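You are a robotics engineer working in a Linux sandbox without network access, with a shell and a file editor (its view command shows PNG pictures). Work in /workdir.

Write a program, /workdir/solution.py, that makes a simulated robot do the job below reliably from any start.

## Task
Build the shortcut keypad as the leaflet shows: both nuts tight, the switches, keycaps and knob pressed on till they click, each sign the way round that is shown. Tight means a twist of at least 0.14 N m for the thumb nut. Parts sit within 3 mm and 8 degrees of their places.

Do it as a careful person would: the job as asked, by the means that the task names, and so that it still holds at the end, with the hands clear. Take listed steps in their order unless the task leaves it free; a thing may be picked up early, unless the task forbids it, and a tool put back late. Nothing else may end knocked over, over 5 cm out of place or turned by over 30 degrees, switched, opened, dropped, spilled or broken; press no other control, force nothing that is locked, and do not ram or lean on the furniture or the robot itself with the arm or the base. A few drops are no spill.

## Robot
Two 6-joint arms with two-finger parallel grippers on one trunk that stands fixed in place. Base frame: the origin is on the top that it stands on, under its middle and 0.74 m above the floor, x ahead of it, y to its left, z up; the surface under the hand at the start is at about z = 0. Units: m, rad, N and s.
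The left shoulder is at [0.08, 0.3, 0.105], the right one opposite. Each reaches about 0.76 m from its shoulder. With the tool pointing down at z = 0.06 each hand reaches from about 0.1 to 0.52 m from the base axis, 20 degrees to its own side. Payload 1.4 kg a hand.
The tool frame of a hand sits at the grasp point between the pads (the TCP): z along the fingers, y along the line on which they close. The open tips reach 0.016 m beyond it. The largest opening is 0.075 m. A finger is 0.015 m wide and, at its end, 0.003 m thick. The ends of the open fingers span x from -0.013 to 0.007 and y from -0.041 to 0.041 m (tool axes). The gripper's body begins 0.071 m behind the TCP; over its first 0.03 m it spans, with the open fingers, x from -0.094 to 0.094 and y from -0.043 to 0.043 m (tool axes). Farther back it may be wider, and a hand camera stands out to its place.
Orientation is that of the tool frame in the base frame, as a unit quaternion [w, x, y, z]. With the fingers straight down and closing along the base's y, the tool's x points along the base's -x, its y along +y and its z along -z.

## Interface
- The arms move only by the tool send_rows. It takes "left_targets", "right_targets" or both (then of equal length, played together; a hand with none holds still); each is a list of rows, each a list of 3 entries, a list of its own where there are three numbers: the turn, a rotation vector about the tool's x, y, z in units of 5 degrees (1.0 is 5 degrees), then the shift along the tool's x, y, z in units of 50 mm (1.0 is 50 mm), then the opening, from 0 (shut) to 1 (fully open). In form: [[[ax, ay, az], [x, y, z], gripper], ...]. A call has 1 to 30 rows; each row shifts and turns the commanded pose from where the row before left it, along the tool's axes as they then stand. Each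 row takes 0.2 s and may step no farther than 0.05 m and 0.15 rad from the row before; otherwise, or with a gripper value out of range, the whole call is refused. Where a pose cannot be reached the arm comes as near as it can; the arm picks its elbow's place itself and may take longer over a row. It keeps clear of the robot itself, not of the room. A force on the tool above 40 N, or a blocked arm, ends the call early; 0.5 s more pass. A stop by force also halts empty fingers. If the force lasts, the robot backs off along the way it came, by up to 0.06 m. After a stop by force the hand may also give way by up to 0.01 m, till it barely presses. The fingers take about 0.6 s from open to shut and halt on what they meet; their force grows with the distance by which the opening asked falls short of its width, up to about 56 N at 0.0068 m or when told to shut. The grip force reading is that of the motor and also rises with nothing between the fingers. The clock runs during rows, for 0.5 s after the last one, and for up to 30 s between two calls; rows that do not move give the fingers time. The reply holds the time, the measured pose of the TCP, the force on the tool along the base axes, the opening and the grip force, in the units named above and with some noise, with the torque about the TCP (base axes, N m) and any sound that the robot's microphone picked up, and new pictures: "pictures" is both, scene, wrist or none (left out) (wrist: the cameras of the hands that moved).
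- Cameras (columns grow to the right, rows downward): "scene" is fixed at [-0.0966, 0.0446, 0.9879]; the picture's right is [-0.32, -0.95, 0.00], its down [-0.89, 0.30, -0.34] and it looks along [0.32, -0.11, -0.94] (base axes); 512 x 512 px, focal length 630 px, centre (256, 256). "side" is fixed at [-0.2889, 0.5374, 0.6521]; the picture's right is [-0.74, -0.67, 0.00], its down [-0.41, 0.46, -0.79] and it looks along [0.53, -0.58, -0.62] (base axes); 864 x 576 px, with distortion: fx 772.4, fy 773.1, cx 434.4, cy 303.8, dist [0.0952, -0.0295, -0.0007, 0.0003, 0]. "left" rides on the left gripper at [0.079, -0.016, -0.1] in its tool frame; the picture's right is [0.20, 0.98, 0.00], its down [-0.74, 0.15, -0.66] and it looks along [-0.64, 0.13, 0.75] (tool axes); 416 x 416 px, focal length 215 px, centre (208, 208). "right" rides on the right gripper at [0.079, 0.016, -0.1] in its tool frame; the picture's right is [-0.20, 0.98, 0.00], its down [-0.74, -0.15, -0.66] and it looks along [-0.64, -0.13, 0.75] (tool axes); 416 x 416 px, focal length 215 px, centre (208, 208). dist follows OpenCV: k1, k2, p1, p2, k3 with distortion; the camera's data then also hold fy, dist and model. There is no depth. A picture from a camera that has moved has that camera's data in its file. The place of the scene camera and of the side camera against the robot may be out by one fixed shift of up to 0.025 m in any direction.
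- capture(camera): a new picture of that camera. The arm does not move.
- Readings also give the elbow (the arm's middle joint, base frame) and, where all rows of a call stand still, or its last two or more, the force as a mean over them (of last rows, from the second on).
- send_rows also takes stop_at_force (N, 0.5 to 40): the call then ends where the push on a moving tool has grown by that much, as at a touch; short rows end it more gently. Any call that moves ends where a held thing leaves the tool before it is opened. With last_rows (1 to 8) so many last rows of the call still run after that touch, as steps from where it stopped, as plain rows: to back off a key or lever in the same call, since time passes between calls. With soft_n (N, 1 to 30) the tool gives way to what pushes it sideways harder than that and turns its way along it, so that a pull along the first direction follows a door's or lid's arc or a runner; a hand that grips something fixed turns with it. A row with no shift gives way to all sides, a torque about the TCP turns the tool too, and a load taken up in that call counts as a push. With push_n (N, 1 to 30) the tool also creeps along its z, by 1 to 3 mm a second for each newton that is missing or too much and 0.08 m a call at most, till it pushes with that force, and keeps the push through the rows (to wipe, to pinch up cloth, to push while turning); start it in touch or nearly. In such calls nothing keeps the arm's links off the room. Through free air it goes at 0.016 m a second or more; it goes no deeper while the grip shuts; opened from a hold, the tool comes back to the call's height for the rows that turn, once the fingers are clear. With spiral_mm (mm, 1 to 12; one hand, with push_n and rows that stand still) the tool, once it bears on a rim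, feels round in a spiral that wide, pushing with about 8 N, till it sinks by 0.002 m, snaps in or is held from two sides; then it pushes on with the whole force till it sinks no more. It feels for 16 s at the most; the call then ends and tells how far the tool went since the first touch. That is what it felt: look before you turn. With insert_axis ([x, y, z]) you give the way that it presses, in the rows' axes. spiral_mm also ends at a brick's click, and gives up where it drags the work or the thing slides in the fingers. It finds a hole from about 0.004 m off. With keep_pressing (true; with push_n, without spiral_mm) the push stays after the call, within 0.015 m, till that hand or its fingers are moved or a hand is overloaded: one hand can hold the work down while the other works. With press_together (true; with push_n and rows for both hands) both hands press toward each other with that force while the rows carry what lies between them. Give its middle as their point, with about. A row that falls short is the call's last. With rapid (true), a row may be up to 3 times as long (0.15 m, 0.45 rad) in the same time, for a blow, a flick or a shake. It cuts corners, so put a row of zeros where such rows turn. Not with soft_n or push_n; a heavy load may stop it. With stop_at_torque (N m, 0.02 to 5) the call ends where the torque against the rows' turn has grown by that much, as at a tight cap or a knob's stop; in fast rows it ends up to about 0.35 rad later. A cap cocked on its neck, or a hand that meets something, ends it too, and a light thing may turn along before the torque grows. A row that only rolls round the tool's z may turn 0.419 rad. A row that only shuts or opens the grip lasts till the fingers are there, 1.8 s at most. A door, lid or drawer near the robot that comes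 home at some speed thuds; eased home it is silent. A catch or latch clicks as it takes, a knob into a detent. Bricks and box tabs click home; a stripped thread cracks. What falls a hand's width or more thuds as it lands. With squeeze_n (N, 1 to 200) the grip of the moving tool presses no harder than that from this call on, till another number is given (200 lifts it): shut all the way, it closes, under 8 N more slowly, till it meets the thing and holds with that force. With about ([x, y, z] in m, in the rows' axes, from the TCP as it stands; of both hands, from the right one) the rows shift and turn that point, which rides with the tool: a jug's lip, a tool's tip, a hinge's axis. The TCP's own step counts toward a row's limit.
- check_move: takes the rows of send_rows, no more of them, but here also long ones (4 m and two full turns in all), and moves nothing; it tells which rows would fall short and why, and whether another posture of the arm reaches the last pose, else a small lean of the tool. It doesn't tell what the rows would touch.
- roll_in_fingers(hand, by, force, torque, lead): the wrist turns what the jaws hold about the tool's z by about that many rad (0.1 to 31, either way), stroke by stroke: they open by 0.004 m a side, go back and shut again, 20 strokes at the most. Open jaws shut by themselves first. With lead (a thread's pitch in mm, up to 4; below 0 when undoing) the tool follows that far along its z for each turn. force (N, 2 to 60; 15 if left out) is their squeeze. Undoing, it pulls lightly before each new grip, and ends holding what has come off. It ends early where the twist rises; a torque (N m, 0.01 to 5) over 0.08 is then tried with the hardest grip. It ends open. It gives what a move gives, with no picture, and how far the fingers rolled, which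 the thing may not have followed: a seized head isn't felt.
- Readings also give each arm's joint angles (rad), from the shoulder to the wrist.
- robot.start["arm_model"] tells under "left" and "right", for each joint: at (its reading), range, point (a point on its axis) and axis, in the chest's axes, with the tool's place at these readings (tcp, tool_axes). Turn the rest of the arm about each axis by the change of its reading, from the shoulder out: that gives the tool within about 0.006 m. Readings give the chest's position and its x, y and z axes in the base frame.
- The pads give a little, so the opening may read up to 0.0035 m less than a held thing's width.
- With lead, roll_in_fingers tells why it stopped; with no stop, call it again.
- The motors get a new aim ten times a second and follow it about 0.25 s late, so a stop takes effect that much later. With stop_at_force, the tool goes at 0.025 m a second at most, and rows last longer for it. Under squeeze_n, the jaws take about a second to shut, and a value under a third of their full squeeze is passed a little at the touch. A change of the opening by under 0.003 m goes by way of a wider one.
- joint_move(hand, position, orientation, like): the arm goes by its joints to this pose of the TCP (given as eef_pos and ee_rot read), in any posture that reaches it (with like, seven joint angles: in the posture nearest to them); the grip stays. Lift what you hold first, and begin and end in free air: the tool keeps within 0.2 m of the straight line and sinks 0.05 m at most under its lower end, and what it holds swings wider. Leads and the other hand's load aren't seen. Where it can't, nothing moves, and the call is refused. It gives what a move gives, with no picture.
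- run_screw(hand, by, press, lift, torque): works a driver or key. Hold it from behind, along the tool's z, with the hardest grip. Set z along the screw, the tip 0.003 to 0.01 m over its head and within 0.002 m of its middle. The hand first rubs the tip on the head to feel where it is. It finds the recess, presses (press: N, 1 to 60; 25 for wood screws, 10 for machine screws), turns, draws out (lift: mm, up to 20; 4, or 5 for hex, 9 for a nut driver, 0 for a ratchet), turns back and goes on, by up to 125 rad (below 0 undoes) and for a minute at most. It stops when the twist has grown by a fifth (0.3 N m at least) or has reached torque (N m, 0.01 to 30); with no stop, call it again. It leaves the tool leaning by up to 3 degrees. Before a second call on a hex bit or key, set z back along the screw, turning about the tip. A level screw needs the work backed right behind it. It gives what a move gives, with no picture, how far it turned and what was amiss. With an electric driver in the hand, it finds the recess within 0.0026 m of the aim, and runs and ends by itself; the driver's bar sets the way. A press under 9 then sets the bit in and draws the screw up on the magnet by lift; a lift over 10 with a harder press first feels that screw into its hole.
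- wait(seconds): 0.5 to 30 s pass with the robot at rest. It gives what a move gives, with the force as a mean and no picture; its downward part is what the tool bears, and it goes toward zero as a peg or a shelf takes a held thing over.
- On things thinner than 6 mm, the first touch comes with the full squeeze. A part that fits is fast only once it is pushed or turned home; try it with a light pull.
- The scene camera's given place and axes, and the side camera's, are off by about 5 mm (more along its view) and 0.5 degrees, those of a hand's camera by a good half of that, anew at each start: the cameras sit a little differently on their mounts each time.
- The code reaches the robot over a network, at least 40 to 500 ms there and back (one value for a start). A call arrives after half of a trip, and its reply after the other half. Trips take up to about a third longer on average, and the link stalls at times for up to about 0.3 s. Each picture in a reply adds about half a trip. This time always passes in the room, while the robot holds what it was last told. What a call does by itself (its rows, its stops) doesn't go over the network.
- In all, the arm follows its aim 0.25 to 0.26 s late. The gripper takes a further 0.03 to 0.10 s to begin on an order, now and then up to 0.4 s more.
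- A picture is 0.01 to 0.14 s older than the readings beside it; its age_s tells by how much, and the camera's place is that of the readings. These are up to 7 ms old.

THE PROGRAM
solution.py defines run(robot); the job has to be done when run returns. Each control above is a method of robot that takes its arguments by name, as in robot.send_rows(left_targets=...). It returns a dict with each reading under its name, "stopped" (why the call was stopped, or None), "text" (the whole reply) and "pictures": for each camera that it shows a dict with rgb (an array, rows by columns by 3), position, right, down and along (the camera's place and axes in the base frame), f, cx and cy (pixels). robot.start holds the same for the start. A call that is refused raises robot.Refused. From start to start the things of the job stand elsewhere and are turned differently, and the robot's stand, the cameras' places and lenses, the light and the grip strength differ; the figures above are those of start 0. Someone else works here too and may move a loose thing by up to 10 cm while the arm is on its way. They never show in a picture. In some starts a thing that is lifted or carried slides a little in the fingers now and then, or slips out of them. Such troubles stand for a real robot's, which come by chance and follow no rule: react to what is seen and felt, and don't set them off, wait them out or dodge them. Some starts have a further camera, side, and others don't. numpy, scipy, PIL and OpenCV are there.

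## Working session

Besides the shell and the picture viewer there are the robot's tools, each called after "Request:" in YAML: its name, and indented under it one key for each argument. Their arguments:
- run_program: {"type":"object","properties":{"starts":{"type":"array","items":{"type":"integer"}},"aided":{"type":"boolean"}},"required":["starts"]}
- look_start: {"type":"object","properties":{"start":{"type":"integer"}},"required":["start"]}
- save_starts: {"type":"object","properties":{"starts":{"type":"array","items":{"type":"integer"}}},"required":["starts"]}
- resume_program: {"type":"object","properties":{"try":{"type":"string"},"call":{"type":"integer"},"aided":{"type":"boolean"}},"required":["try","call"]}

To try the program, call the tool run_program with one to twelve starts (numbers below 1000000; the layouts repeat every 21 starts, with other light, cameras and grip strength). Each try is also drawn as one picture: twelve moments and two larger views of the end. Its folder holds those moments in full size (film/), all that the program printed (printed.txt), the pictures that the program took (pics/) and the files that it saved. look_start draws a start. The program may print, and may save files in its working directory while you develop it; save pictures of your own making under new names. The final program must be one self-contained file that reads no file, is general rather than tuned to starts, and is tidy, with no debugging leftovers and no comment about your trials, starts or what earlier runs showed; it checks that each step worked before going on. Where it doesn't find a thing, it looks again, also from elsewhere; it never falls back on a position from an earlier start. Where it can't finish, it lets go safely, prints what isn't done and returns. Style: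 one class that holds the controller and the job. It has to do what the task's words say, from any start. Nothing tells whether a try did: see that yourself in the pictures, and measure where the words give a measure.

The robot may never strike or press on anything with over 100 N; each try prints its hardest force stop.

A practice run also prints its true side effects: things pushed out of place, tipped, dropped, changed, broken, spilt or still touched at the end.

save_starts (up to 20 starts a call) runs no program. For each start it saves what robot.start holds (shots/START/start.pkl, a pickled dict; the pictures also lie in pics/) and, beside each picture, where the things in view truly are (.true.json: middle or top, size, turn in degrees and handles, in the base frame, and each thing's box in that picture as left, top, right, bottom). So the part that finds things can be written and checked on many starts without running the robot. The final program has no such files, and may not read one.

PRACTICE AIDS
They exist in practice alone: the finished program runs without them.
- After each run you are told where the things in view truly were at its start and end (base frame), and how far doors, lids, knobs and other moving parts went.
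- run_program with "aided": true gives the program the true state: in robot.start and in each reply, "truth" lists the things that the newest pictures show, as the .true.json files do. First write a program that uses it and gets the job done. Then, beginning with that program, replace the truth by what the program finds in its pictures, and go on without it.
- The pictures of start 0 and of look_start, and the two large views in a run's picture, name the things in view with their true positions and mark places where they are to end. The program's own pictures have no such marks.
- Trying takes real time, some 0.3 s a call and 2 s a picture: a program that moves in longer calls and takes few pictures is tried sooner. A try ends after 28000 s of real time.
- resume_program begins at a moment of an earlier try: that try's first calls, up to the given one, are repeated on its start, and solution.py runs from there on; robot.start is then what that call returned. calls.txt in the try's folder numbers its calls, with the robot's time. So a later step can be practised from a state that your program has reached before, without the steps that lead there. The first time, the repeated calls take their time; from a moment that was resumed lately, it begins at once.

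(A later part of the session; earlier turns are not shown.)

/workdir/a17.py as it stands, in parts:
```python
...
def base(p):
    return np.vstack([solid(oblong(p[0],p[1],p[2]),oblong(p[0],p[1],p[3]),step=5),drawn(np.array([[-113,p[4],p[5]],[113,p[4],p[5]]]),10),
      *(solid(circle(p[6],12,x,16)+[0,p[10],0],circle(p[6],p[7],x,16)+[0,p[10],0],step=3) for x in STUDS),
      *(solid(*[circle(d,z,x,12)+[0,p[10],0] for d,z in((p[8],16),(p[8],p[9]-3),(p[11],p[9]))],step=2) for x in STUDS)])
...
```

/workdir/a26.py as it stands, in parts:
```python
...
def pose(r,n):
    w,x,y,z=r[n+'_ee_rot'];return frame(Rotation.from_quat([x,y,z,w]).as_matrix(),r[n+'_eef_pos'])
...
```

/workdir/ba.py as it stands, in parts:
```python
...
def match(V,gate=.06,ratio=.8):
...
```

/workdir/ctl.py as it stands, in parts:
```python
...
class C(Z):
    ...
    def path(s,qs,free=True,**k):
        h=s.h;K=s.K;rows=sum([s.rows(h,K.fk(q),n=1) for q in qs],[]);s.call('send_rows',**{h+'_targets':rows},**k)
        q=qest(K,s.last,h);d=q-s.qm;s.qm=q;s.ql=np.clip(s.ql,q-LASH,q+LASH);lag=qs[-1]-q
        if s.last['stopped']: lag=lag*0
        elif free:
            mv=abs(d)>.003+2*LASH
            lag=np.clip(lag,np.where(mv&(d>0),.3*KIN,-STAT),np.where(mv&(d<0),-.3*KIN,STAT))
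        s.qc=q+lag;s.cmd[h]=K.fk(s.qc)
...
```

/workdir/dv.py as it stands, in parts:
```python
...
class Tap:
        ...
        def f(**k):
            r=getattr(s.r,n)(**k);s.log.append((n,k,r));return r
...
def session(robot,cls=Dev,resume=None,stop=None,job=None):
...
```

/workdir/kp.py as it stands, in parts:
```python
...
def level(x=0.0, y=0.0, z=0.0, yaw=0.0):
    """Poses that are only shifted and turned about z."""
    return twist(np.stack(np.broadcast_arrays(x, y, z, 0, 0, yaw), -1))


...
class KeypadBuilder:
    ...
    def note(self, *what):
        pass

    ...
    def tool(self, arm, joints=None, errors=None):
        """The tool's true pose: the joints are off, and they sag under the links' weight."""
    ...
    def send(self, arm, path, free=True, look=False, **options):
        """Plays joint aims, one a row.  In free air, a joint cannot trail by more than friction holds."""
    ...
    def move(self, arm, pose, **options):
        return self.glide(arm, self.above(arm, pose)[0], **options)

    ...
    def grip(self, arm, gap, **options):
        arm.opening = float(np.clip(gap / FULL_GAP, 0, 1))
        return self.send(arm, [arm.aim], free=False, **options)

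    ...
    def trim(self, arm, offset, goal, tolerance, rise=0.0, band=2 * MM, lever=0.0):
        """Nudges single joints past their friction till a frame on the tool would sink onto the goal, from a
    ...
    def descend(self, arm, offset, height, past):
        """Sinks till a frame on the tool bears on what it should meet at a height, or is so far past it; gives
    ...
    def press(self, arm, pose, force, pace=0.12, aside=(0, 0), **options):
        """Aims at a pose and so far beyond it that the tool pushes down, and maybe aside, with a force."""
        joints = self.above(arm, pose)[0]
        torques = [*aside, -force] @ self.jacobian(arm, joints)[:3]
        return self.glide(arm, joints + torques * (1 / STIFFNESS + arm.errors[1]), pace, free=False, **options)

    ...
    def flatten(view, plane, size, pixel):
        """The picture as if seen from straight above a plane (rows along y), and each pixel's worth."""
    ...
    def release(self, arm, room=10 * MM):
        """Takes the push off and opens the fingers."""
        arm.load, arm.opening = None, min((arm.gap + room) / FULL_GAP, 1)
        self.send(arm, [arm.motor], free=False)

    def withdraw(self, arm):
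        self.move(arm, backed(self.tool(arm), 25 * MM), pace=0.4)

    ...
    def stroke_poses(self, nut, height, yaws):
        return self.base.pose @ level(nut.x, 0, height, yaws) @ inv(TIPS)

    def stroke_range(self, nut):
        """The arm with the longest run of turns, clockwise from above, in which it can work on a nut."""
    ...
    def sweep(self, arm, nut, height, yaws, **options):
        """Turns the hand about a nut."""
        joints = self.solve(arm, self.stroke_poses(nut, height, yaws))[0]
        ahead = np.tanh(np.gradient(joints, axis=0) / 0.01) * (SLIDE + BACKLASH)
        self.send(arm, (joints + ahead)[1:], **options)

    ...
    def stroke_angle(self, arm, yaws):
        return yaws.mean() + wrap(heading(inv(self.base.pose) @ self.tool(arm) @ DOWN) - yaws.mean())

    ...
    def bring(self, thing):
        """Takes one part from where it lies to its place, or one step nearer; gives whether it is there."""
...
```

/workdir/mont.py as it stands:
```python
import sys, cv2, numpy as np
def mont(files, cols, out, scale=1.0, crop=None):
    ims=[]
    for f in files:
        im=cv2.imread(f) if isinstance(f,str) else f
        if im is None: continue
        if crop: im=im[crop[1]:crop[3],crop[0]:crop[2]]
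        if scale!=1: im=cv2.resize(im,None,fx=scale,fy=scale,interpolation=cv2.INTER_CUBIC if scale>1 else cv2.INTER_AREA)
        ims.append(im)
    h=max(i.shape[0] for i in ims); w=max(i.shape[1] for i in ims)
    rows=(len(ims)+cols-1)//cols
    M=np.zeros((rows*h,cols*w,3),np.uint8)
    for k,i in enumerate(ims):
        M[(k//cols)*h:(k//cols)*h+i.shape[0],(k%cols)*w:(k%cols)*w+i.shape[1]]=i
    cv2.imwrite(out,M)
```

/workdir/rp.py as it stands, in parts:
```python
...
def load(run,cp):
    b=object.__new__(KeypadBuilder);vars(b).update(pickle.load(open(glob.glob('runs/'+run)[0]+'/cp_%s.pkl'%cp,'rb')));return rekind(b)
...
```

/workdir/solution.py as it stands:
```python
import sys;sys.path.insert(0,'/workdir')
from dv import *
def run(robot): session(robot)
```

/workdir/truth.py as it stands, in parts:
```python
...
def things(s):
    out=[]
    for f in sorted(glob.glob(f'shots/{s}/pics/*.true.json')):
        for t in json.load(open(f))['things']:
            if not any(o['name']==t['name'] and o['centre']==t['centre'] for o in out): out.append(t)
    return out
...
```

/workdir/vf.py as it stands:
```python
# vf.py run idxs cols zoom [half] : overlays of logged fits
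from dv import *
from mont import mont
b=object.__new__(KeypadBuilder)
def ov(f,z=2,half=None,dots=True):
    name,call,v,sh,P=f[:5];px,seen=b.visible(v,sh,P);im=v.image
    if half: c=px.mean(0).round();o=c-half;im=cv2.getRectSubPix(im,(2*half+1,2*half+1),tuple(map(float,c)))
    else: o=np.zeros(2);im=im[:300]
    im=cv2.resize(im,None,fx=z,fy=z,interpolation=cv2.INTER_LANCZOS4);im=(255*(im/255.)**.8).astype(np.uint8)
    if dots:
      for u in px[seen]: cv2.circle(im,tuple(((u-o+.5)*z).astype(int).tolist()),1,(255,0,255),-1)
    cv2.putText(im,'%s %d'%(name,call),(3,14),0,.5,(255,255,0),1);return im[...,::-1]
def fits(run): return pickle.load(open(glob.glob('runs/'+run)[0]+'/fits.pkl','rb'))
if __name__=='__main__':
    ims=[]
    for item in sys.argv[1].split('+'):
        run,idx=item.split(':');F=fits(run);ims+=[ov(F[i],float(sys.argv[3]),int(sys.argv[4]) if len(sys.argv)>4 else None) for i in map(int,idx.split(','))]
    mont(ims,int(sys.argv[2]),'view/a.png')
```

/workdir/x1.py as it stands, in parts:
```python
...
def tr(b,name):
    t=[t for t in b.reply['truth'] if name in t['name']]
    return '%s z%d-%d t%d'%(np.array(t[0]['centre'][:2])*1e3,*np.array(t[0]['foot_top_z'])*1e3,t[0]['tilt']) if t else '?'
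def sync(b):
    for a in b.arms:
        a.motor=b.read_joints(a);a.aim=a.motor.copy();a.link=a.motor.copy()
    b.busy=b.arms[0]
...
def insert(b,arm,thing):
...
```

```bash
cd /workdir; python - <<E
import pickle
L=pickle.load(open('runs/053_start77/log.pkl','rb'))
for i in (361,393,394,395):
    print(i,L[i][0],{k:v for k,v in L[i][2].items() if k in('heard','clock','right_wrist_force','left_wrist_force','right_finger_gap','left_finger_gap')})
for i in range(340,400):
    T=L[i][2].get('truth')
    if T and any('plate' in t['name'] for t in T):
        for t in T:
            if any(k in t['name'] for k in('plate','board','base','nut','red')): print(i,t)
        break
print(L[395][2]['text'][:1500])
E
cat runs/052*/solution.py; cat runs/052*/log.txt | grep -v -E "trim|keypad" | cut -c1-140 | head -70
```

```text
361 send_rows {'clock': 626.9, 'left_wrist_force': [-0.2, -0.7, -0.5], 'left_finger_gap': 0.0298, 'right_wrist_force': [0.3, -0.1, 0.3], 'right_finger_gap': 0.032}
393 send_rows {'clock': 671.3, 'left_wrist_force': [-0.6, -1.4, 2.2], 'left_finger_gap': 0.0147, 'right_wrist_force': [0.5, -0.5, -1.0], 'right_finger_gap': 0.032}
394 send_rows {'clock': 672.7, 'left_wrist_force': [-0.6, 0.5, -0.1], 'left_finger_gap': 0.0247, 'right_wrist_force': [0.0, 0.3, 0.6], 'right_finger_gap': 0.032, 'heard': 'pop'}
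395 send_rows {'clock': 673.8, 'left_wrist_force': [0.6, -0.8, -0.3], 'left_finger_gap': 0.0247, 'right_wrist_force': [0.2, -0.6, 0.4], 'right_finger_gap': 0.032}
340 {'name': 'keypad base', 'centre': [0.248, 0.005, 0.019], 'size': [0.226, 0.074, 0.037], 'yaw': -103.0, 'tilt': 0, 'foot_top_z': [0.0, 0.037]}
340 {'name': 'circuit board', 'centre': [0.255, 0.004, 0.027], 'size': [0.21, 0.044, 0.018], 'yaw': -103.0, 'tilt': 0, 'foot_top_z': [0.018, 0.036]}
340 {'name': 'switch plate', 'centre': [0.254, 0.004, 0.023], 'size': [0.214, 0.048, 0.004], 'yaw': -103.0, 'tilt': 0, 'foot_top_z': [0.021, 0.025]}
340 {'name': 'thumb nut', 'centre': [0.275, 0.097, 0.032], 'size': [0.02, 0.02, 0.013], 'yaw': -86.0, 'tilt': 0, 'foot_top_z': [0.025, 0.038]}
340 {'name': 'thumb nut', 'centre': [0.234, -0.089, 0.032], 'size': [0.02, 0.02, 0.013], 'yaw': -164.0, 'tilt': 0, 'foot_top_z': [0.026, 0.039]}
340 {'name': 'red key switch', 'centre': [0.256, 0.208, 0.008], 'size': [0.016, 0.016, 0.016], 'yaw': -170.0, 'tilt': 0, 'foot_top_z': [0.0, 0.016]}
clock: 673.8
left_eef_pos: [0.2676, 0.061, 0.0647]
left_ee_rot: [0.0, 0.774, 0.633, 0.014]
left_wrist_force: [0.6, -0.8, -0.3]
left_ft_torque: [-0.04, -0.01, -0.02]
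left_finger_gap: 0.0247
left_finger_force: 0.1
left_joint angles: [0.97, 0.304, 0.0, 1.717, 1.122, 1.597, -0.801]
left_elbow: [0.1159, 0.2218, 0.3575]
right_eef_pos: [0.2027, -0.4824, 0.1732]
right_ee_rot: [0.062, 0.434, 0.898, -0.028]
right_wrist_force: [0.2, -0.6, 0.4]
right_ft_torque: [-0.02, 0.03, -0.04]
right_finger_gap: 0.032
right_finger_force: 0.0
right_joint angles: [-0.909, -0.094, 0.0, 1.709, 1.391, 1.566, -0.007]
right_elbow: [0.0567, -0.2963, 0.3664]
left joints allow a turn about the tool's z of: [1.222, -2.967]
chest position: [-0.0, 0.0, 0.105]
chest axes: [[1.0, 0.0, 0.0], [0.0, 1.0, 0.0], [0.0, 0.0, 1.0]]
import sys;sys.path.insert(0,'/workdir')
from x1 import *
def job(b):
    sync(b);arm=b.arms[0];red,blue,yellow,green,brown,nut,teal,knob=[b.things[i] for i in (5,6,7,8,9,3,10,15)]
    b.sprung=False
    for t in b.things: t.done=t.slot is not None
    b.loosen(nut)
    b.touch(arm,level(.06,0,.036));b.press(arm,b.tool(arm),3,aside=b.base.pose[:2,:2]@[0,-3]);b.send(arm,[arm.motor],free=False);b.withdraw(arm)
    for x in (.075,-.06): b.press_on(b.plate,x,26*MM,3,(0,-3))
    b.tighten(nut,6.5)
    for t in (red,brown,teal):
        b.note('checkpoint',t.name);b.fit(t);b.note('STATE',b.sounds,b.sprung,tr(b,t.name.split()[0]))
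        if t.kind is SWITCH: b.press_home(t)
    pull(b,arm,teal,.036,[2,3,4,5,7,10,13]);b.note('RED',tr(b,'red'),tr(b,'teal'));b.press_home(teal)
def run(robot): session(robot,resume=('043_start68','second_nut'),job=job)
220 656s window left 35 6.3
226 667s descend 0.14 4.0 4.3
242 693s descend 0.23 4.0 4.2
250 708s descend -0.09 4.0 7.5
251 710s press_on [-0.1 3.3 -0.4] [2.6, 0.1, 5.1] []
253 712s off []
259 723s descend -0.31 4.0 7.0
260 726s press_on [0.6 -2.5 -0.9] [3.0, 0.0, 6.4] []
262 728s off []
263 728s window left 35 6.3
270 740s descend -0.33 4.0 6.5
277 751s stroke 7.0 21.0 [-1.5 0.3 -0.4] -1.0 True
286 762s draw [0.0 15.0 24.0 19.0 25.0 33.0 36.0] 20.3
288 764s checkpoint red switch
290 764s plan red switch left True 3.9 0.00 2 [223.5 382.2]
299 779s descend 0.72 4.0 4.8
302 785s confirm red switch 0.45 [0.6 -1.4 -0.0] #6
307 790s descend -1.5 4.0 5.1
311 795s before 0.42 [-0.3 0.3 -0.2 -0.0 0.0 0.3] #7
312 797s gap 14.8 [0.4 -1.6 -0.2]
315 802s load 0.35 [-2.2 -0.3 -4.1 0.1 12.1 0.1] #8
318 807s aligned [2.1 -0.2 5.4 -0.7 -3.4 -0.8]
320 810s bear 1.5 [2.0 -2.7 -2.4 -0.8 -0.4 -0.2] 1.4
321 812s bear 1 [1.1 -1.4 -0.5 -0.2 -0.2 -0.3] -0.70
322 814s bear 11 [-0.1 -2.6 -3.5 -1.0 0.3 -0.1] 13.3
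323 815s eased [1.0 -1.8 -2.3 -0.5 0.3 -0.1] []
325 818s left []
330 823s descend 0.45 4.0 6.7
331 826s press_on [-0.0 -1.5 -2.5] [-0.2, -0.9, 15.7] ['snap']
333 828s off ['snap']
333 828s STATE ['snap'] False [227. 384.] z20-35 t0
341 836s descend 0.15 4.0 7.7
342 838s press_on [0.2 -1.2 -1.6] [0.6, 1.1, 15.2] ['snap']
344 840s off ['snap']
344 840s checkpoint brown switch
348 840s plan brown switch left False 11.2 1.0 4 [360.0 60.0]
351 849s confirm brown switch 0.27 [-4.0 -1.3 0.1] #13
356 854s descend -0.50 4.0 5.2
359 858s before 0.35 [2.3 1.1 -0.1 -0.0 -0.0 3.7] #14
360 860s gap 14.6 [-4.2 0.1 -1.3]
369 871s plan brown switch left True 4.2 0.00 2 [235.3 287.8]
373 878s descend -0.25 4.0 4.0
376 883s confirm brown switch 0.42 [2.1 1.2 -0.0] #16
380 888s descend -1.4 4.0 4.2
391 899s before 0.39 [0.1 0.1 -0.3 -0.0 -0.0 -1.7] #17
392 900s gap 14.5 [0.8 0.8 0.9]
395 905s load 0.48 [-1.9 0.1 -0.7 -0.1 11.6 -0.2] #18
406 917s aligned [1.2 -2.0 5.3 -2.0 0.3 0.4]
408 920s bear 1.5 [0.2 -0.9 1.0 -0.1 0.7 0.5] 3.4
409 922s bear 1 [0.9 -0.4 -0.5 -0.0 -0.4 -0.2] 0.20
410 924s bear 11 [1.5 1.0 -0.5 0.1 -0.5 -0.4] 14.4
411 925s eased [0.9 0.2 0.6 -0.1 -0.0 -0.3] []
413 928s left []
420 936s descend 0.06 4.0 8.3
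421 938s press_on [0.3 2.4 -1.7] [0.9, 0.2, 15.8] ['snap']
423 940s off ['snap']
423 940s STATE ['snap'] False [238. 289.] z20-35 t0
430 947s descend 0.27 4.0 6.3
431 949s press_on [0.5 1.5 -1.4] [-0.2, -0.2, 15.8] ['snap']
433 951s off ['snap']
433 951s checkpoint teal keycap
435 951s plan teal keycap left True 2.3 0.00 2 [224.1 383.2]
441 964s descend -0.40 4.0 7.5
444 969s confirm teal keycap 0.50 [-0.3 0.4 -0.1] #24
448 974s descend 0.13 4.0 5.3
452 978s before 0.48 [0.4 -0.1 -0.1 0.0 0.0 -0.4] #25
453 980s gap 16.9 [-1.4 1.1 -0.7]
456 985s load 0.48 [0.1 0.2 -0.3 -0.2 -0.4 -0.2] #26
464 993s aligned [0.2 1.8 4.2 2.6 0.3 1.0]
465 995s descend 4.2 4.0 3.3
```

```bash
cd /workdir; cat > q3.py <<'E'
import pickle,sys,re
for s in sys.argv[1:]:
    L=pickle.load(open('runs/%s/log.pkl'%s,'rb'));rows=[l for l in open('runs/%s/log.txt'%s) if re.match(r'\d+ \d+s (window|draw|checkpoint fast|press_on)',l)]
    ev={int(l.split()[0]):l.split()[2][:4] for l in rows};last={};out=[];on=False
    for i,(n,k,r) in enumerate(L):
        if ev.get(i)=='draw': on=True
        if not on: continue
        if i in ev and ev[i]!='pres': out.append('%d<%s>'%(i,ev[i]))
        if r.get('heard'): out.append('%d:%s'%(i,r['heard']))
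        for t in r.get('truth') or []:
            if t['name']=='thumb nut' and .03<t['centre'][2]<.034:
                key='A' if not last or abs(t['centre'][1]-last['y'])+abs(t['centre'][0]-last['x'])<.03 else 'B';last.setdefault('y',t['centre'][1]);last.setdefault('x',t['centre'][0])
                v=(t['yaw'],t['foot_top_z'][0])
                if last.get(key)!=v: out.append('[%s %d z%d]'%(key,v[0],v[1]*1e3));last[key]=v
    print(s,' '.join(out),'\n')
E
python q3.py 053_start77 053_start78 053_start79 053_start81 053_start88
```

```text
053_start77 242<draw> [A -86 z25] [B -104 z26] 286<wind> [B -13 z27] [B -15 z27] [B 174 z26] [B 3 z26] [B -165 z26] [B -164 z26] [B 39 z25] [B 38 z25] [B -125 z25] [B -129 z25] [B -134 z25] [B -139 z25] [B -143 z25] [B -146 z25] [B -150 z25] 359<draw> [B -155 z25] 392:snap 394:pop 422:snap 425:pop 456:snap 459:pop 488:snap 490:pop 529:snap 532:pop 533<chec> 539:snap 543:pop 553:snap 556:pop 563:snap 567:pop 574:snap 578:pop 584:snap 588:pop 589<wind> [A 76 z25] 605<wind> [B 14 z25] 633:snap 644:snap 655:snap 666:snap 675:snap 680<wind> [A 77 z25] [A -56 z25] [A -55 z25] [A -58 z25] [A -62 z25] [A -68 z25] [A -72 z25] 701<draw> [A -78 z25] 706<wind> [B 15 z25] [B -127 z25] [B -131 z25] [B -137 z25] [B -142 z25] [B -145 z25] [B -147 z25] [B -152 z25] 730<draw> [B -156 z25] 776:snap 886:snap 940:snap 979:snap 

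053_start78 269<draw> [A -101 z25] 338<wind> [B 18 z27] [B -150 z27] [B -151 z27] [B 51 z26] [B 50 z26] [B 52 z26] [B 51 z26] [B -122 z26] [B -121 z26] [B 70 z25] [B 69 z25] [B -83 z25] [B -108 z25] [B -112 z25] [B -117 z25] [B -122 z25] [B -124 z25] [B -129 z25] 418<draw> [A -102 z25] [B -134 z25] [A -101 z25] 450:snap 452:pop 496:snap 498:pop 533:snap 535:pop 630:snap 632:pop 670:snap 672:pop 673<chec> 679:snap 682:pop 688:snap 697:snap 700:pop 705:snap 707:pop 708:pop 715:snap 719<wind> 731:pop [A 67 z25] 736<wind> [B 7 z25] 755:snap 764:snap 775:snap 784:snap 792:snap 796<wind> [A -77 z25] [A -81 z25] [A -87 z25] [A -93 z25] [A -98 z25] 814<draw> [A -103 z25] 817<wind> [B 8 z25] [B -105 z25] [B -110 z25] [B -115 z25] [B -121 z25] [B -126 z25] 837<draw> [B -131 z25] 840<wind> [A 42 z25] [A 43 z25] 855<wind> [B 41 z25] 917<wind> [A -77 z25] [A -82 z25] [A -88 z25] [A -93 z25] [A -99 z25] [A -103 z25] 938<draw> [A -107 z25] 941<wind> [B -104 z25] [B -109 z25] [B -114 z25] [B -120 z25] [B -125 z25] 962<draw> [B -127 z25] 

053_start79 380<draw> [A -144 z25] [A -145 z25] [A -144 z25] 423<wind> [A -145 z25] [B 95 z27] [B -73 z27] [B -74 z27] [B -73 z27] [B 121 z26] [B -51 z26] [B -52 z26] [B 140 z25] [B 139 z25] [B -14 z25] [B -15 z25] [B -30 z25] [B -32 z25] [B -37 z25] [B -42 z25] [B -47 z25] [B -52 z25] [B -57 z25] [B -62 z25] 499<draw> [B -67 z25] 540:snap 543:pop 571:snap 574:pop 609:snap 612:pop 656:snap 659:pop 694:snap 697:pop 698<chec> 705:snap 713:snap 716:pop 721:snap 724:pop 729:snap 732:pop 739:snap 743<wind> 748:pop [A 25 z25] 759<wind> [B 103 z25] 791:snap 801:snap 810:snap 818:snap 825<wind> [B 104 z25] [A -119 z25] [A -123 z25] [A -128 z25] [A -129 z25] [A -131 z25] [A -135 z25] 846<draw> [A -140 z25] [A -141 z25] 851<wind> [B -40 z25] [A -140 z25] [B -44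 z25] [B -49 z25] [B -54 z25] [B -58 z25] [B -63 z25] 875<draw> [B -68 z25] [B -69 z25] 880<wind> [A -141 z25] [A 24 z25] 897<wind> [B -68 z25] [B 101 z25] 960<wind> [A -118 z25] [A -122 z25] [A -125 z25] [A -126 z25] [A -130 z25] [A -135 z25] [A -140 z25] [A -145 z25] 984<draw> [A -150 z25] 989<wind> [B -40 z25] 

053_start81 281<draw> [A 100 z25] 365<wind> [A 99 z25] [B -46 z27] [B 159 z26] [B 158 z26] [B -19 z26] [B 167 z26] [B 166 z26] [B -6 z25] [B -127 z25] [B -130 z25] [B -135 z25] [B -136 z25] [B -138 z25] [B -143 z25] [B -148 z25] 444<draw> [B -153 z25] 493:snap 495:pop 547:snap 550:pop 589:snap 592:pop 639:snap 641:pop 696:snap 698:pop 699<chec> 704:snap 707:pop 714:snap 717:pop 723:snap 734:snap 738:pop 745:snap 748:pop 749<wind> 755:pop [A -108 z25] 767<wind> [B 12 z25] 791:snap 802:snap 813:snap 821:snap 834:snap 840<wind> [A 131 z25] [A 126 z25] [A 121 z25] [A 115 z25] [A 110 z25] 859<draw> [A 104 z25] 864<wind> [B 13 z25] [B -127 z25] [B -132 z25] [B -137 z25] [B -139 z25] [B -143 z25] [B -148 z25] 887<draw> [B -154 z25] 892<wind> [A -108 z25] 910<wind> [B 13 z25] 977<wind> [A -107 z25] [A 135 z25] [A 130 z25] [A 124 z25] [A 119 z25] [A 114 z25] [A 108 z25] [A 103 z25] 

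053_start88 247<draw> [A -21 z25] 296<wind> [B -131 z27] [B 64 z26] [B -109 z26] [B 80 z26] [B -86 z25] [B -85 z25] [B 129 z25] [B 124 z25] [B 119 z25] [B 114 z25] [B 112 z25] [B 111 z25] [B 106 z25] 368<draw> [B 100 z25] 403:snap 405:pop 452:snap 455:pop 488:snap 490:pop 523:snap 525:pop 557:snap 559:pop 560<chec> 568:snap 571:pop 581:snap 584:pop 591:snap 594:pop 601:snap 612:snap 613:pop 616<wind> [A 151 z25] 634<wind> 647:pop [B -86 z25] 654:snap 664:snap 675:snap 686:snap 697:snap 701<wind> [A 152 z25] [A 7 z25] [B -85 z25] [A 3 z25] [A -2 z25] [A -4 z25] [A -8 z25] 726<draw> [A -12 z25] [A -13 z25] 729<wind> [B 127 z25] [B 123 z25] [B 118 z25] [B 112 z25] [B 111 z25] [B 110 z25] 754<draw> [B 105 z25] 757<wind> [A 153 z25] 771<wind> [B -83 z25] 843<wind> [A 9 z25] [A 4 z25] [A -1 z25] [A -3 z25] [A -7 z25] [A -13 z25] [A -17 z25] [A -22 z25] 869<draw> [A -26 z25] 872<wind> [B -82 z25] [B 129 z25] [B 125 z25] [B 119 z25] [B 114 z25] [B 112 z25] [B 111 z25] [B 105 z25] 897<draw> [B 100 z25] 962:snap 963:pop 
```

```bash
cd /workdir; cat > q4.py <<'E'
import pickle,sys,re
for s in sys.argv[1:]:
    L=pickle.load(open('runs/%s/log.pkl'%s,'rb'));last={};out=[]
    for i,(n,k,r) in enumerate(L):
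        if r.get('heard'): out.append('%d:%s'%(i,r['heard']))
        for t in r.get('truth') or []:
            if t['name']=='thumb nut' and .03<t['centre'][2]<.0335:
                key=round(t['centre'][1]/.1)
                v=(t['yaw'],t['foot_top_z'][0])
                if last.get(key)!=v: out.append('[%s %d z%d]'%(key,v[0],v[1]*1e3));last[key]=v
    print(s,' '.join(out),'\n')
E
python q4.py 050_start68 051_start68 052_start68 043_start64 043_start65; cat runs/051*/solution.py;  grep -E "draw|stroke" runs/051*/log.txt; sed -n 1,40p x1.py
```

```text
050_start68 [4 2 z25] 37:snap 40:pop 82:snap 84:pop 115:snap 117:pop 144:snap [4 3 z25] [4 135 z25] 194:snap [4 -91 z26] [4 43 z26] [4 178 z26] [4 -180 z26] 229:snap 

051_start68 [4 2 z25] 39:snap 40:pop [4 156 z25] 97:snap [4 161 z25] [4 156 z25] [4 149 z25] [4 144 z25] [4 138 z25] [4 132 z25] [4 126 z25] [4 120 z25] [4 114 z25] [4 108 z25] [4 102 z25] [4 96 z25] [4 90 z25] [4 84 z25] [4 78 z25] [4 73 z25] [4 67 z25] [4 65 z25] [4 59 z25] [4 54 z25] [4 48 z25] [4 43 z25] [4 37 z25] [4 32 z25] [4 26 z25] [4 21 z25] [4 16 z25] [4 11 z25] [4 6 z25] [4 5 z25] 199:snap 

052_start68 [4 2 z25] [4 172 z25] [4 30 z25] [4 25 z25] [4 20 z25] [4 14 z25] [4 9 z25] [4 4 z25] [4 -2 z25] 111:snap 201:snap 246:snap 261:pop 271:snap 

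043_start64 [1 -177 z24] [1 -178 z26] [-2 -101 z27] [-2 -164 z27] [-2 130 z27] [-2 79 z27] [-2 17 z26] [-2 -51 z26] [-2 -53 z26] [-2 -52 z26] [-2 -102 z26] [-2 -101 z26] [-2 -166 z26] [-2 -168 z26] [-2 125 z26] [-2 62 z26] [-2 -5 z26] [-2 -4 z26] [-2 -56 z25] [-2 -119 z25] [-2 174 z25] [-2 130 z25] [-2 127 z25] [-2 122 z25] [-2 117 z25] [-2 112 z25] [-2 107 z25] [-2 102 z25] [1 -14 z25] [1 -14 z26] [0 143 z27] [0 53 z27] [0 -37 z27] [0 -127 z26] [0 143 z26] [0 53 z26] [0 -37 z26] [0 -127 z26] [0 144 z25] [0 54 z25] [0 -19 z25] [0 -23 z25] [0 -29 z25] [0 -35 z25] [0 -40 z25] [0 -45 z25] [0 -46 z25] 864:snap 866:pop 893:snap 896:pop [0 -45 z25] 1117:snap 1118:pop 1205:snap 1215:pop 1270:snap 1303:snap 1332:snap 1361:snap 1395:snap 1424:snap 

043_start65 [0 62 z27] [0 -109 z27] [0 82 z26] [0 -73 z26] [0 116 z25] [0 -52 z25] [0 -63 z25] [0 -67 z25] [0 -73 z25] [0 -78 z25] [0 -83 z25] [0 -84 z25] [0 76 z26] [0 -84 z25] [0 76 z26] [0 -84 z25] [-2 -159 z27] [-2 -158 z27] [-2 -159 z27] [-2 32 z27] [-2 -131 z26] [-2 -132 z26] [-2 58 z26] [-2 59 z26] [-2 58 z26] [-2 -114 z25] [-2 -113 z25] [-2 89 z25] [-2 69 z25] [-2 65 z25] [-2 59 z25] [-2 54 z25] [-2 48 z25] [-2 45 z25] [-2 44 z25] [-2 40 z25] 512:snap 714:snap 716:pop 717:snap 952:snap 1030:snap 1105:snap 1184:snap 1255:snap 1317:snap 

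import sys;sys.path.insert(0,'/workdir')
from x1 import *
def retighten(b,nut):
    arm,yaws=b.stroke_range(nut);arm.opening=.45
    visit(b,arm,inv(b.base.pose)@b.stroke_poses(nut,.055,yaws.mean()));b.move(arm,b.stroke_poses(nut,.03,yaws.mean()))
    for i in range(5):
        ok=b.draw_tight(arm,nut,yaws);b.note('TIGHT',ok,b.sounds);b.sounds=[]
        if ok: break
    b.withdraw(arm);b.note('TIGHT left',b.sounds);b.sounds=[]
def job(b):
    sync(b);arm=b.arms[0];red,blue,yellow,green,brown,nut=[b.things[i] for i in (5,6,7,8,9,3)]
    feel(b,arm,red.x);insert(b,arm,red);test(b,arm,red)
    insert(b,arm,green);test(b,arm,green)
    unscrew(b,nut,1);test(b,arm,red);test(b,arm,green)
    retighten(b,nut);test(b,arm,red);test(b,arm,green)
    insert(b,arm,blue);test(b,arm,blue);test(b,arm,blue)
def run(robot): session(robot,resume=('043_start68','second_nut'),job=job)
349 838s draw [0.0 1.0 3.0 3.0 1.0 3.0 3.0 4.0 5.0 6.0 6.0 0.0 2.0 -1.0 3.0 3.0 1.0] 20.0
364 856s draw [0.0 3.0 6.0 6.0 4.0 7.0 12.0 13.0 10.0 16.0 23.0 27.0 36.0] 19.8
from dv import *
def tr(b,name):
    t=[t for t in b.reply['truth'] if name in t['name']]
    return '%s z%d-%d t%d'%(np.array(t[0]['centre'][:2])*1e3,*np.array(t[0]['foot_top_z'])*1e3,t[0]['tilt']) if t else '?'
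def sync(b):
    for a in b.arms:
        a.motor=b.read_joints(a);a.aim=a.motor.copy();a.link=a.motor.copy()
    b.busy=b.arms[0]
def T(b,x,z): return b.base.pose@level(x,0,z+TIP,0)@DOWN@level(-PAD)
def feel(b,arm,x):
    arm.opening=.4
    v=b.visit_keypad(arm,inv(b.base.pose)@T(b,x,.05));b.move(arm,T(b,x,.029))
    z=b.touch_down(arm,(b.base.pose@[x,0,.025,1])[2]);p=(b.base.pose@[x,0,.025,1])[:3];eye=v.camera[:3,3]
    b.note('felt',(z-p[2])/MM)
    b.place_keypad(frame(np.eye(3),(eye-p)*(z-p[2])/(eye[2]-p[2]))@b.base.pose)
    v=b.move(arm,T(b,x,.045),look=True);b.watch_keypad(v,0,PIN)
PIN=(2,2,.2,.3,.1,1)
def visit(b,arm,tool):
    v=b.travel(arm,b.above(arm,b.base.pose@tool)[0],look=True);b.watch_keypad(v,0,PIN);b.watch_keypad(v,0,PIN)
def say(b,arm,w,thing):
    p=inv(b.base.pose)@b.tool(arm)@level(PAD,0,TIP)
    b.note(w,(p[:3,3]-[thing.x,0,0])/MM,b.reply['left_wrist_force'][2],b.sounds,tr(b,thing.name.split()[0]));b.sounds=[]
def tip(b,arm,thing,top,steps):
    arm.opening=0
    visit(b,arm,inv(b.base.pose)@T(b,thing.x,.052))
    b.move(arm,T(b,thing.x,top+.004));b.trim(arm,np.eye(4),T(b,thing.x,top+.004),.7*MM,0);say(b,arm,'over',thing)
    for dz,f in steps:
        b.press(arm,T(b,thing.x,top+dz*MM),f,pace=.15);say(b,arm,'tip %d %d'%(dz,f),thing)
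def insert(b,arm,thing):
    plan=b.plan(thing);slot=inv(b.base.pose)@plan.goal
    assert b.pick(thing,plan);b.grip(arm,0,squeeze_n=40)
    visit(b,arm,at_height(slot,.052)@inv(arm.hold))
    d=unit(np.array([1.,1]))*(thing.kind is SWITCH);e=thing.kind.entry/MM
    def P(off,z,th): return b.base.pose@twist([thing.x+d[0]*off*MM,d[1]*off*MM,z*MM,-d[1]*th*DEG,d[0]*th*DEG,0])@level(yaw=heading(slot))
    def s(w): b.note(w,untwist(inv(slot)@inv(b.base.pose)@b.tool(arm)@arm.hold)/np.repeat([MM,DEG],3),b.reply['left_wrist_force'][2],b.sounds,tr(b,thing.name.split()[0]));b.sounds=[]
    v=b.move(arm,P(-2.4,e+6,9)@inv(arm.hold),look=True);thing.pose=v.tool@arm.hold;b.watch_keypad(v,0,PIN)
    b.trim(arm,arm.hold,P(-2.4,e,9),.5*MM,.008,sinking=True);s('hover')
    b.sink(arm,arm.hold,P(0,e-3,0)[2,3]);s('touch')
    if thing.kind is SWITCH:
        w=b.base.pose[:2,:2]@d
```

```bash
cd /workdir; cat > q5.py <<'E'
from vf import *
ims=[]
for s in (77,78,79,81,88):
    F=fits('053_start%d'%s);rows=[l for l in open('runs/053_start%d/log.txt'%s)]
    cp={' '.join(l.split()[3:]):int(l.split()[0]) for l in rows if 'checkpoint' in l}
    K=[f for f in F if f[0]=='keypad' and f[1]>cp['red switch']]
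    print(s,cp['red switch'],cp['fast red switch'],[(f[1],int((inv(f[4])@f[2].camera)[0,3]*1e3),int((inv(f[4])@f[2].camera)[1,3]*1e3),int((inv(f[4])@f[2].camera)[2,3]*1e3),int(f[3][:,0].min()*1e3)) for f in K if f[1]>cp['fast red switch']])
E
python q5.py
```

```text
77 361 533 [(536, -79, -20, 142, -49), (546, -79, -17, 144, -69), (559, -80, -21, 144, -91), (570, -80, -16, 146, -115), (581, -80, -17, 147, -141), (591, 25, -77, 145, -14), (607, 43, -64, 149, -203), (629, -81, -18, 145, -43), (639, -80, -16, 146, -68), (650, -80, -19, 146, -91), (661, -78, -16, 146, -115), (672, -80, -16, 148, -142), (682, 25, -77, 145, -14), (708, 42, -69, 144, -203), (757, -82, -14, 142, -44), (774, -81, -22, 144, -47), (775, -80, -18, 133, -46), (784, -80, -20, 143, -68), (824, -80, -20, 147, -69), (866, -81, -19, 145, -70), (883, -80, -22, 144, -70), (884, -80, -21, 134, -70), (920, -81, -20, 142, -94), (936, -79, -21, 149, -96), (937, -80, -21, 132, -94), (951, 75, -17, 143, -121), (975, 74, -16, 142, -121), (976, 75, -18, 129, -118), (987, 76, -22, 142, -141)]
78 420 673 [(676, 79, -18, 143, -48), (685, 80, -21, 141, -69), (694, 79, -19, 139, -94), (703, 80, -22, 142, -117), (711, 80, -19, 140, -142), (721, 82, -7, 144, -13), (738, 2, -85, 142, -201), (751, 79, -15, 145, -46), (761, 80, -21, 141, -68), (770, 79, -19, 144, -92), (781, 80, -22, 140, -118), (790, 79, -19, 141, -143), (798, 82, -9, 146, -12), (819, 1, -85, 143, -202), (842, 81, -15, 149, -13), (857, -12, -82, 144, -200), (871, 82, -19, 144, -45), (879, 79, -19, 139, -68), (890, 79, -19, 139, -93), (899, 78, -20, 142, -119), (911, 80, -20, 141, -143), (919, 82, -11, 143, -12), (943, 2, -82, 144, -201), (1001, -81, -14, 151, -46)]
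79 501 698 [(701, -76, -15, 141, -51), (711, -77, -12, 145, -71), (719, -76, -10, 145, -93), (727, -77, -12, 148, -120), (735, -76, -14, 147, -142), (745, -6, -74, 146, -15), (761, 19, -75, 149, -201), (777, 80, -12, 149, -49), (788, 76, -16, 140, -70), (798, 75, -19, 142, -94), (808, 77, -18, 144, -117), (816, 75, -16, 144, -141), (827, -5, -75, 149, -10), (853, 20, -80, 149, -203), (882, -5, -74, 146, -9), (899, 19, -77, 150, -201), (914, 79, -12, 153, -49), (924, 77, -16, 143, -69), (932, 75, -15, 139, -94), (942, 75, -17, 143, -117), (951, 77, -17, 144, -140), (962, -7, -74, 150, -12), (991, 19, -82, 146, -204)]
81 446 699 [(702, -82, -21, 150, -48), (710, -81, -18, 146, -67), (720, -81, -17, 147, -92), (729, -80, -17, 150, -117), (741, -83, -19, 152, -145), (751, -1, -84, 151, -14), (769, 8, -83, 153, -201), (788, -84, -22, 150, -46), (797, -82, -18, 149, -70), (809, -80, -17, 153, -94), (820, -78, -14, 152, -119), (830, -85, -21, 151, -142), (842, -2, -81, 153, -14), (866, 10, -86, 147, -204), (894, -5, -79, 148, -9), (912, 8, -85, 151, -202), (925, 82, -16, 149, -50), (936, 78, -19, 146, -70), (946, 79, -20, 146, -92), (957, 78, -20, 145, -121), (968, 80, -19, 150, -140), (979, -6, -79, 153, -11)]
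88 370 560 [(563, -82, 16, 147, -48), (574, -80, 20, 147, -69), (587, -81, 18, 147, -94), (597, -80, 18, 148, -117), (607, -80, 17, 147, -139), (618, 18, -85, 148, -13), (636, -79, -4, 151, -200), (652, -82, 15, 146, -47), (660, -83, 17, 146, -68), (670, -81, 19, 145, -94), (681, -82, 18, 148, -117), (692, -81, 17, 146, -143), (703, 17, -85, 149, -14), (731, -80, -4, 153, -199), (759, 19, -84, 149, -12), (773, -81, -8, 151, -201), (791, -83, 17, 145, -46), (799, -82, 18, 145, -70), (810, -81, 16, 146, -93), (822, -81, 17, 148, -117), (833, -81, 17, 147, -142), (845, 16, -84, 149, -14), (874, -80, -3, 153, -199), (936, -83, 18, 144, -47), (954, -81, 17, 150, -46), (955, -82, 17, 139, -46)]
```

```bash
cd /workdir; cat > q5.py <<'E'
from vf import *
ims=[]
for s,calls in ((77,(581,672)),(78,(711,790,911)),(79,(735,816,951)),(81,(741,830)),(88,(607,692,833))):
    F=fits('053_start%d'%s)
    R=[]
    for c in calls:
        f=[f for f in F if f[0]=='keypad' and f[1]==c][0];v=f[2];v.image=v.image.astype(np.float32)
        P=f[4].astype(float)
        off=-(f[3][:,0].min()+.107)  # rough
        im,w=b.flatten(v,P@level(.024,0,0.0004),(400,400),.15*MM)
        R.append(im)
    ims+= [np.clip(r,0,255).astype(np.uint8)[...,::-1] for r in R]+[np.zeros((400,400,3),np.uint8)]*(3-len(R))
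mont([cv2.resize(i,None,fx=.7,fy=.7) for i in ims],6,'view/a.png')
E
python q5.py
```

```text
(no output)
```

View /workdir/view/a.png

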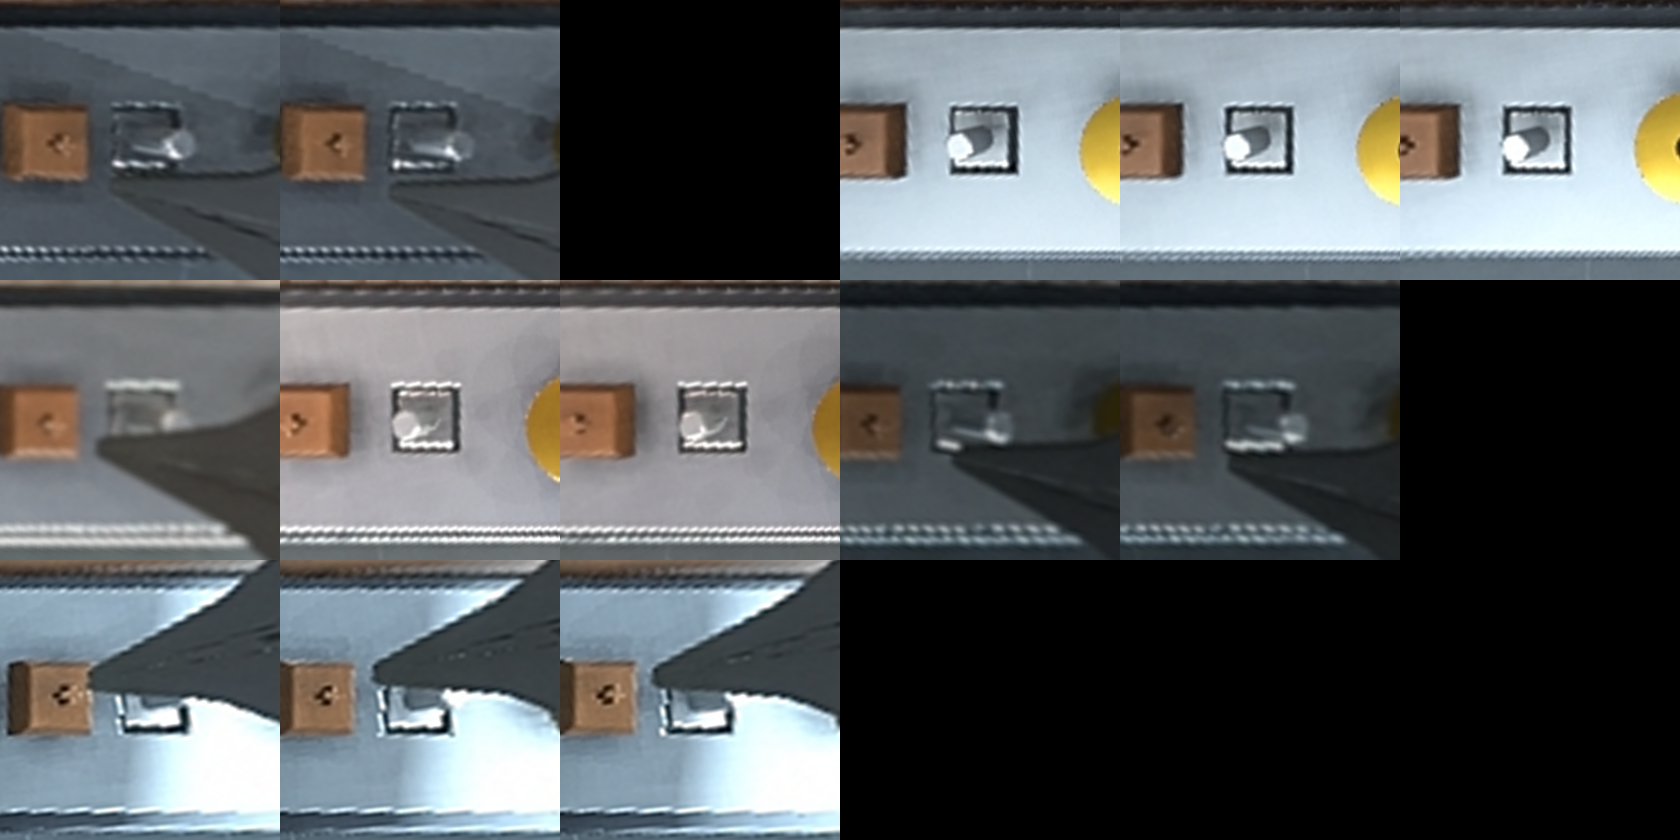

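```bash
cd /workdir; cat > q6.py <<'E'
import pickle,sys,numpy as np
for s,c in ((79,748),(81,755),(78,731),(88,647),(78,707),(88,613),(77,543)):
    L=pickle.load(open('runs/053_start%d/log.pkl'%s,'rb'));print(s)
    for i in range(c-3,c+2):
        n,k,r=L[i]
        a='left' if 'left_targets' in k else 'right'
        if n!='send_rows': continue
        rows=k[a+'_targets'];print(' ',i,len(rows),np.round(np.sum([x[0] for x in rows],0)*5,0),np.round(np.sum([x[1] for x in rows],0)*50,1),'%.2f'%rows[-1][2],r[a+'_eef_pos'],r[a+'_wrist_force'],r[a+'_finger_gap'],r.get('heard',''))
E
python q6.py
```

```text
79
  745 15 [  0.   1. -75.] [102.8  65.2   8.3] 0.00 [0.2553, 0.0968, 0.073] [0.2, -0.9, 0.3] 0.0 
  746 1 [ 1. -3. -1.] [-0.2 -0.3  8. ] 0.00 [0.2543, 0.0971, 0.0634] [1.2, -1.6, 0.1] 0.0 
  747 1 [-0.  1. -0.] [0.9 3.3 2.5] 0.00 [0.2542, 0.1, 0.0616] [-0.6, -0.6, 0.0] 0.0 
  748 5 [-1.  3.  0.] [ 1.4  0.  13.1] 0.00 [0.2539, 0.1005, 0.0554] [-1.1, 0.2, 4.4] 0.0 pop
  749 2 [ 0. -2.  1.] [  0.4  -2.3 -20.9] 0.00 [0.2518, 0.0995, 0.0639] [1.6, 0.9, -0.7] 0.0 
81
  752 1 [ 1. -2. -0.] [-1.4  1.   9.2] 0.00 [0.26, 0.0948, 0.0597] [0.7, -1.9, 1.3] 0.0001 
  753 1 [-0.  1. -0.] [2.  2.3 3.8] 0.00 [0.2599, 0.0954, 0.0591] [-0.1, -1.3, 0.3] 0.0001 
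  754 1 [ 0. -1.  0.] [ 0.4 -0.  -3.6] 0.00 [0.2589, 0.0964, 0.0587] [0.6, -0.9, 0.6] 0.0001 
  755 4 [-2.  3.  0.] [ 0.9  0.  14.8] 0.00 [0.2584, 0.0965, 0.0555] [-0.4, -0.8, 5.6] 0.0001 pop
  756 2 [ 1. -2.  0.] [  0.4  -2.4 -23.1] 0.00 [0.2562, 0.0981, 0.0601] [1.3, -0.9, -1.4] 0.0001 
78
  728 1 [-0. -0.  0.] [0. 0. 0.] 0.45 [0.2268, 0.018, 0.0581] [0.0, 0.4, -1.1] 0.0339 
  729 1 [ 0. -1.  0.] [-3.5 -0.9 -3.4] 0.45 [0.2281, 0.0198, 0.0616] [0.3, 1.2, -0.5] 0.0339 
  730 2 [-0.  1.  0.] [ 3.1 -0.2 24.6] 0.45 [0.2291, 0.0229, 0.0509] [0.5, 0.3, 0.6] 0.0339 
  731 4 [-0. -1. 86.] [-1.3 -0.2 -3.1] 0.45 [0.2293, 0.0238, 0.0442] [0.0, -0.9, -0.3] 0.0339 pop
  732 1 [ 0.  0. -0.] [ 0. -0. -0.] 0.00 [0.229, 0.0223, 0.044] [0.2, -0.4, 0.1] 0.0211 
88
  644 2 [0. 0. 0.] [ 1.3 -0.3 20. ] 0.45 [0.2916, -0.1147, 0.0512] [-1.2, 0.3, 0.6] 0.0341 
  645 4 [-0. -1. 85.] [-3.   0.6 -0.3] 0.45 [0.2947, -0.1141, 0.0455] [1.5, 1.1, 0.7] 0.0341 
  646 1 [-0.  0. -0.] [0. 0. 0.] 0.00 [0.2936, -0.1146, 0.0445] [1.6, 1.3, -0.4] 0.0203 
  647 8 [   1.   -1. -171.] [ 5.9 -7.   1.4] 0.00 [0.2899, -0.1185, 0.0449] [1.6, 1.2, 2.6] 0.0202 pop
  648 1 [-1.  1.  1.] [ 1.5 -0.2  1. ] 0.43 [0.2892, -0.1194, 0.0432] [-0.3, -0.2, -0.2] 0.0318 
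78
  704 1 [ 0. -2. -0.] [-1.3 -2.4  8.4] 0.00 [0.2276, -0.0846, 0.0562] [0.4, 1.0, 0.5] 0.0001 
  705 5 [-2.  3.  0.] [ 2.6  1.  15.2] 0.00 [0.227, -0.0859, 0.0493] [-0.7, -1.3, 4.0] 0.0001 snap
  706 4 [-2. -1. -0.] [-2.6  5.1 15.6] 0.00 [0.2257, -0.0845, 0.0482] [-0.6, -1.2, 14.3] 0.0001 
  707 1 [ 2. -1. -0.] [ -0.   -3.4 -20.9] 0.00 [0.2262, -0.0849, 0.0497] [1.4, 1.2, 3.8] 0.0001 pop
  708 2 [ 1. -0.  0.] [ -0.6  -0.3 -29.4] 0.00 [0.2254, -0.0869, 0.0711] [0.3, -0.6, -0.9] 0.0001 pop
88
  610 1 [-0.  0.  0.] [-0.6  0.7 -0.4] 0.00 [0.2327, -0.1142, 0.0581] [-0.6, -0.1, 0.1] 0.0003 
  611 1 [-0. -0. -0.] [-0.8  0.8 -0.9] 0.00 [0.2339, -0.113, 0.0593] [0.4, -0.4, -0.8] 0.0003 
  612 5 [3. 3. 0.] [ 5.6 -6.2 17. ] 0.00 [0.232, -0.1145, 0.0512] [0.2, -0.5, 5.3] 0.0003 snap
  613 4 [ 3. -2. -0.] [-5.7 -7.2 15.6] 0.00 [0.2332, -0.1151, 0.0501] [-1.1, 0.5, 16.0] 0.0003 pop
  614 1 [-3.  1.  0.] [  3.4   6.3 -20.4] 0.00 [0.2324, -0.1148, 0.0511] [0.7, 0.1, 4.6] 0.0003 
77
  540 4 [1. 0. 0.] [-0.2 -0.8  3.9] 0.00 [0.2688, 0.0604, 0.0532] [-1.5, 0.3, 6.6] 0.0 
  541 5 [ 3. -2.  0.] [-6.9 -8.7 17.9] 0.00 [0.2675, 0.0592, 0.0523] [0.5, 0.2, 15.3] 0.0 
  542 1 [-4.  0.  0.] [  2.8   7.6 -28.2] 0.00 [0.268, 0.0594, 0.0541] [0.3, -2.0, 4.8] 0.0 
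  543 2 [-1. -0. -0.] [  1.6   1.6 -30.1] 0.00 [0.2685, 0.061, 0.0735] [0.7, -0.2, -1.3] 0.0 pop
```

```bash
cd /workdir; cat > x2.py <<'E'
from x1 import *
def nyaw(b): return [t for t in b.reply['truth'] if t['name']=='thumb nut' and .03<t['centre'][2]<.035][0]['yaw']
def nut_to(b,arm,nut,yaws,L):
    arm.opening=.45;d=(2+L-b.ny+180)%360-180
    y0=yaws.mean()-d*DEG/2
    b.move(arm,b.stroke_poses(nut,.048,y0),look=True);b.move(arm,b.stroke_poses(nut,.030,y0),pace=.5);b.grip(arm,0,squeeze_n=40)
    y=b.stroke_angle(arm,yaws)
    for i in range(4):
        d=(2+L-nyaw(b)+180)%360-180
        if abs(d)<3: break
        b.sweep(arm,nut,.030,np.linspace(y,y+d*DEG,int(abs(d)/6)+3),free=False);y+=d*DEG
    tq=b.reply['left_ft_torque'][2];b.release(arm,12*MM);b.withdraw(arm);b.ny=nyaw(b);b.note('NUT',b.ny-2,tq,b.sounds);b.sounds=[]
def probe(b,arm,sw,n=1):
    arm.opening=.33
    b.move(arm,T(b,sw.x,.045),look=True);b.trim(arm,np.eye(4),T(b,sw.x,.045),1*MM,band=3*MM);b.move(arm,T(b,sw.x,.0285),pace=.4);b.trim(arm,np.eye(4),T(b,sw.x,.0285),1*MM,band=.8*MM);b.grip(arm,0,squeeze_n=40)
    P=b.tool(arm)
    for i in range(n):
        b.sounds=[];b.press(arm,P,11);out=['%.1f%s'%(b.reply['left_wrist_force'][2],b.sounds)];Q=level(z=-.001)@P
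        for f in (4,2,0,-2,-3.5,-5,-6.5,-8,-10):
            b.sounds=[];b.press(arm,Q,f);out.append('%g:%.1f'%(f,b.reply['left_wrist_force'][2]))
            if b.sounds: out.append(str(b.sounds));break
        b.note('PROBE',sw.name,*out,tr(b,sw.name.split()[0]))
    b.press(arm,P,1);b.release(arm);b.withdraw(arm);b.note('after',b.sounds,tr(b,sw.name.split()[0]));b.sounds=[]
def drag(b,arm,x,z,gap,way):
    arm.opening=gap/FULL_GAP
    b.move(arm,T(b,x,.047));b.trim(arm,np.eye(4),T(b,x,.047),1*MM,band=3*MM);b.move(arm,T(b,x,z+.003),pace=.4);b.descend(arm,TIPS,(b.base.pose@[x,0,z,1])[2],6*MM)
    b.press(arm,b.tool(arm),3,aside=b.base.pose[:2,:2]@way);b.note('drag',x,way,b.reply['left_wrist_force']);b.send(arm,[arm.motor],free=False);b.withdraw(arm)
def setup(b):
    sync(b);arm=b.arms[0];b.sprung=False;b.ny=2;b.limit=2000
    for t in b.things: t.done=t.slot is not None
    red,nut=b.things[5],b.things[3]
    while not b.bring(red): pass
    return arm,red,nut,b.stroke_range(nut)[1]
def jobA(b):
    arm,red,nut,yaws=setup(b);probe(b,arm,red,2)
    for L in (10,20,30,90,20,0,-12):
        nut_to(b,arm,nut,yaws,L);probe(b,arm,red,2 if L in(90,0) else 1)
def jobB(b):
    arm,red,nut,yaws=setup(b)
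    for way in ((0,3),(0,-3),(3,0),(-3,0)):
        nut_to(b,arm,nut,yaws,90);drag(b,arm,-.012,.025,.026,way);nut_to(b,arm,nut,yaws,0);probe(b,arm,red,1)
E
cat > solution.py <<'E'
import sys,os;sys.path.insert(0,'/workdir')
from x2 import *
def run(robot): session(robot,resume=('043_start68','second_nut'),job=jobA if '054' in os.getcwd() else jobB)
E
python -c "import x2"
```

```text
(no output)
```

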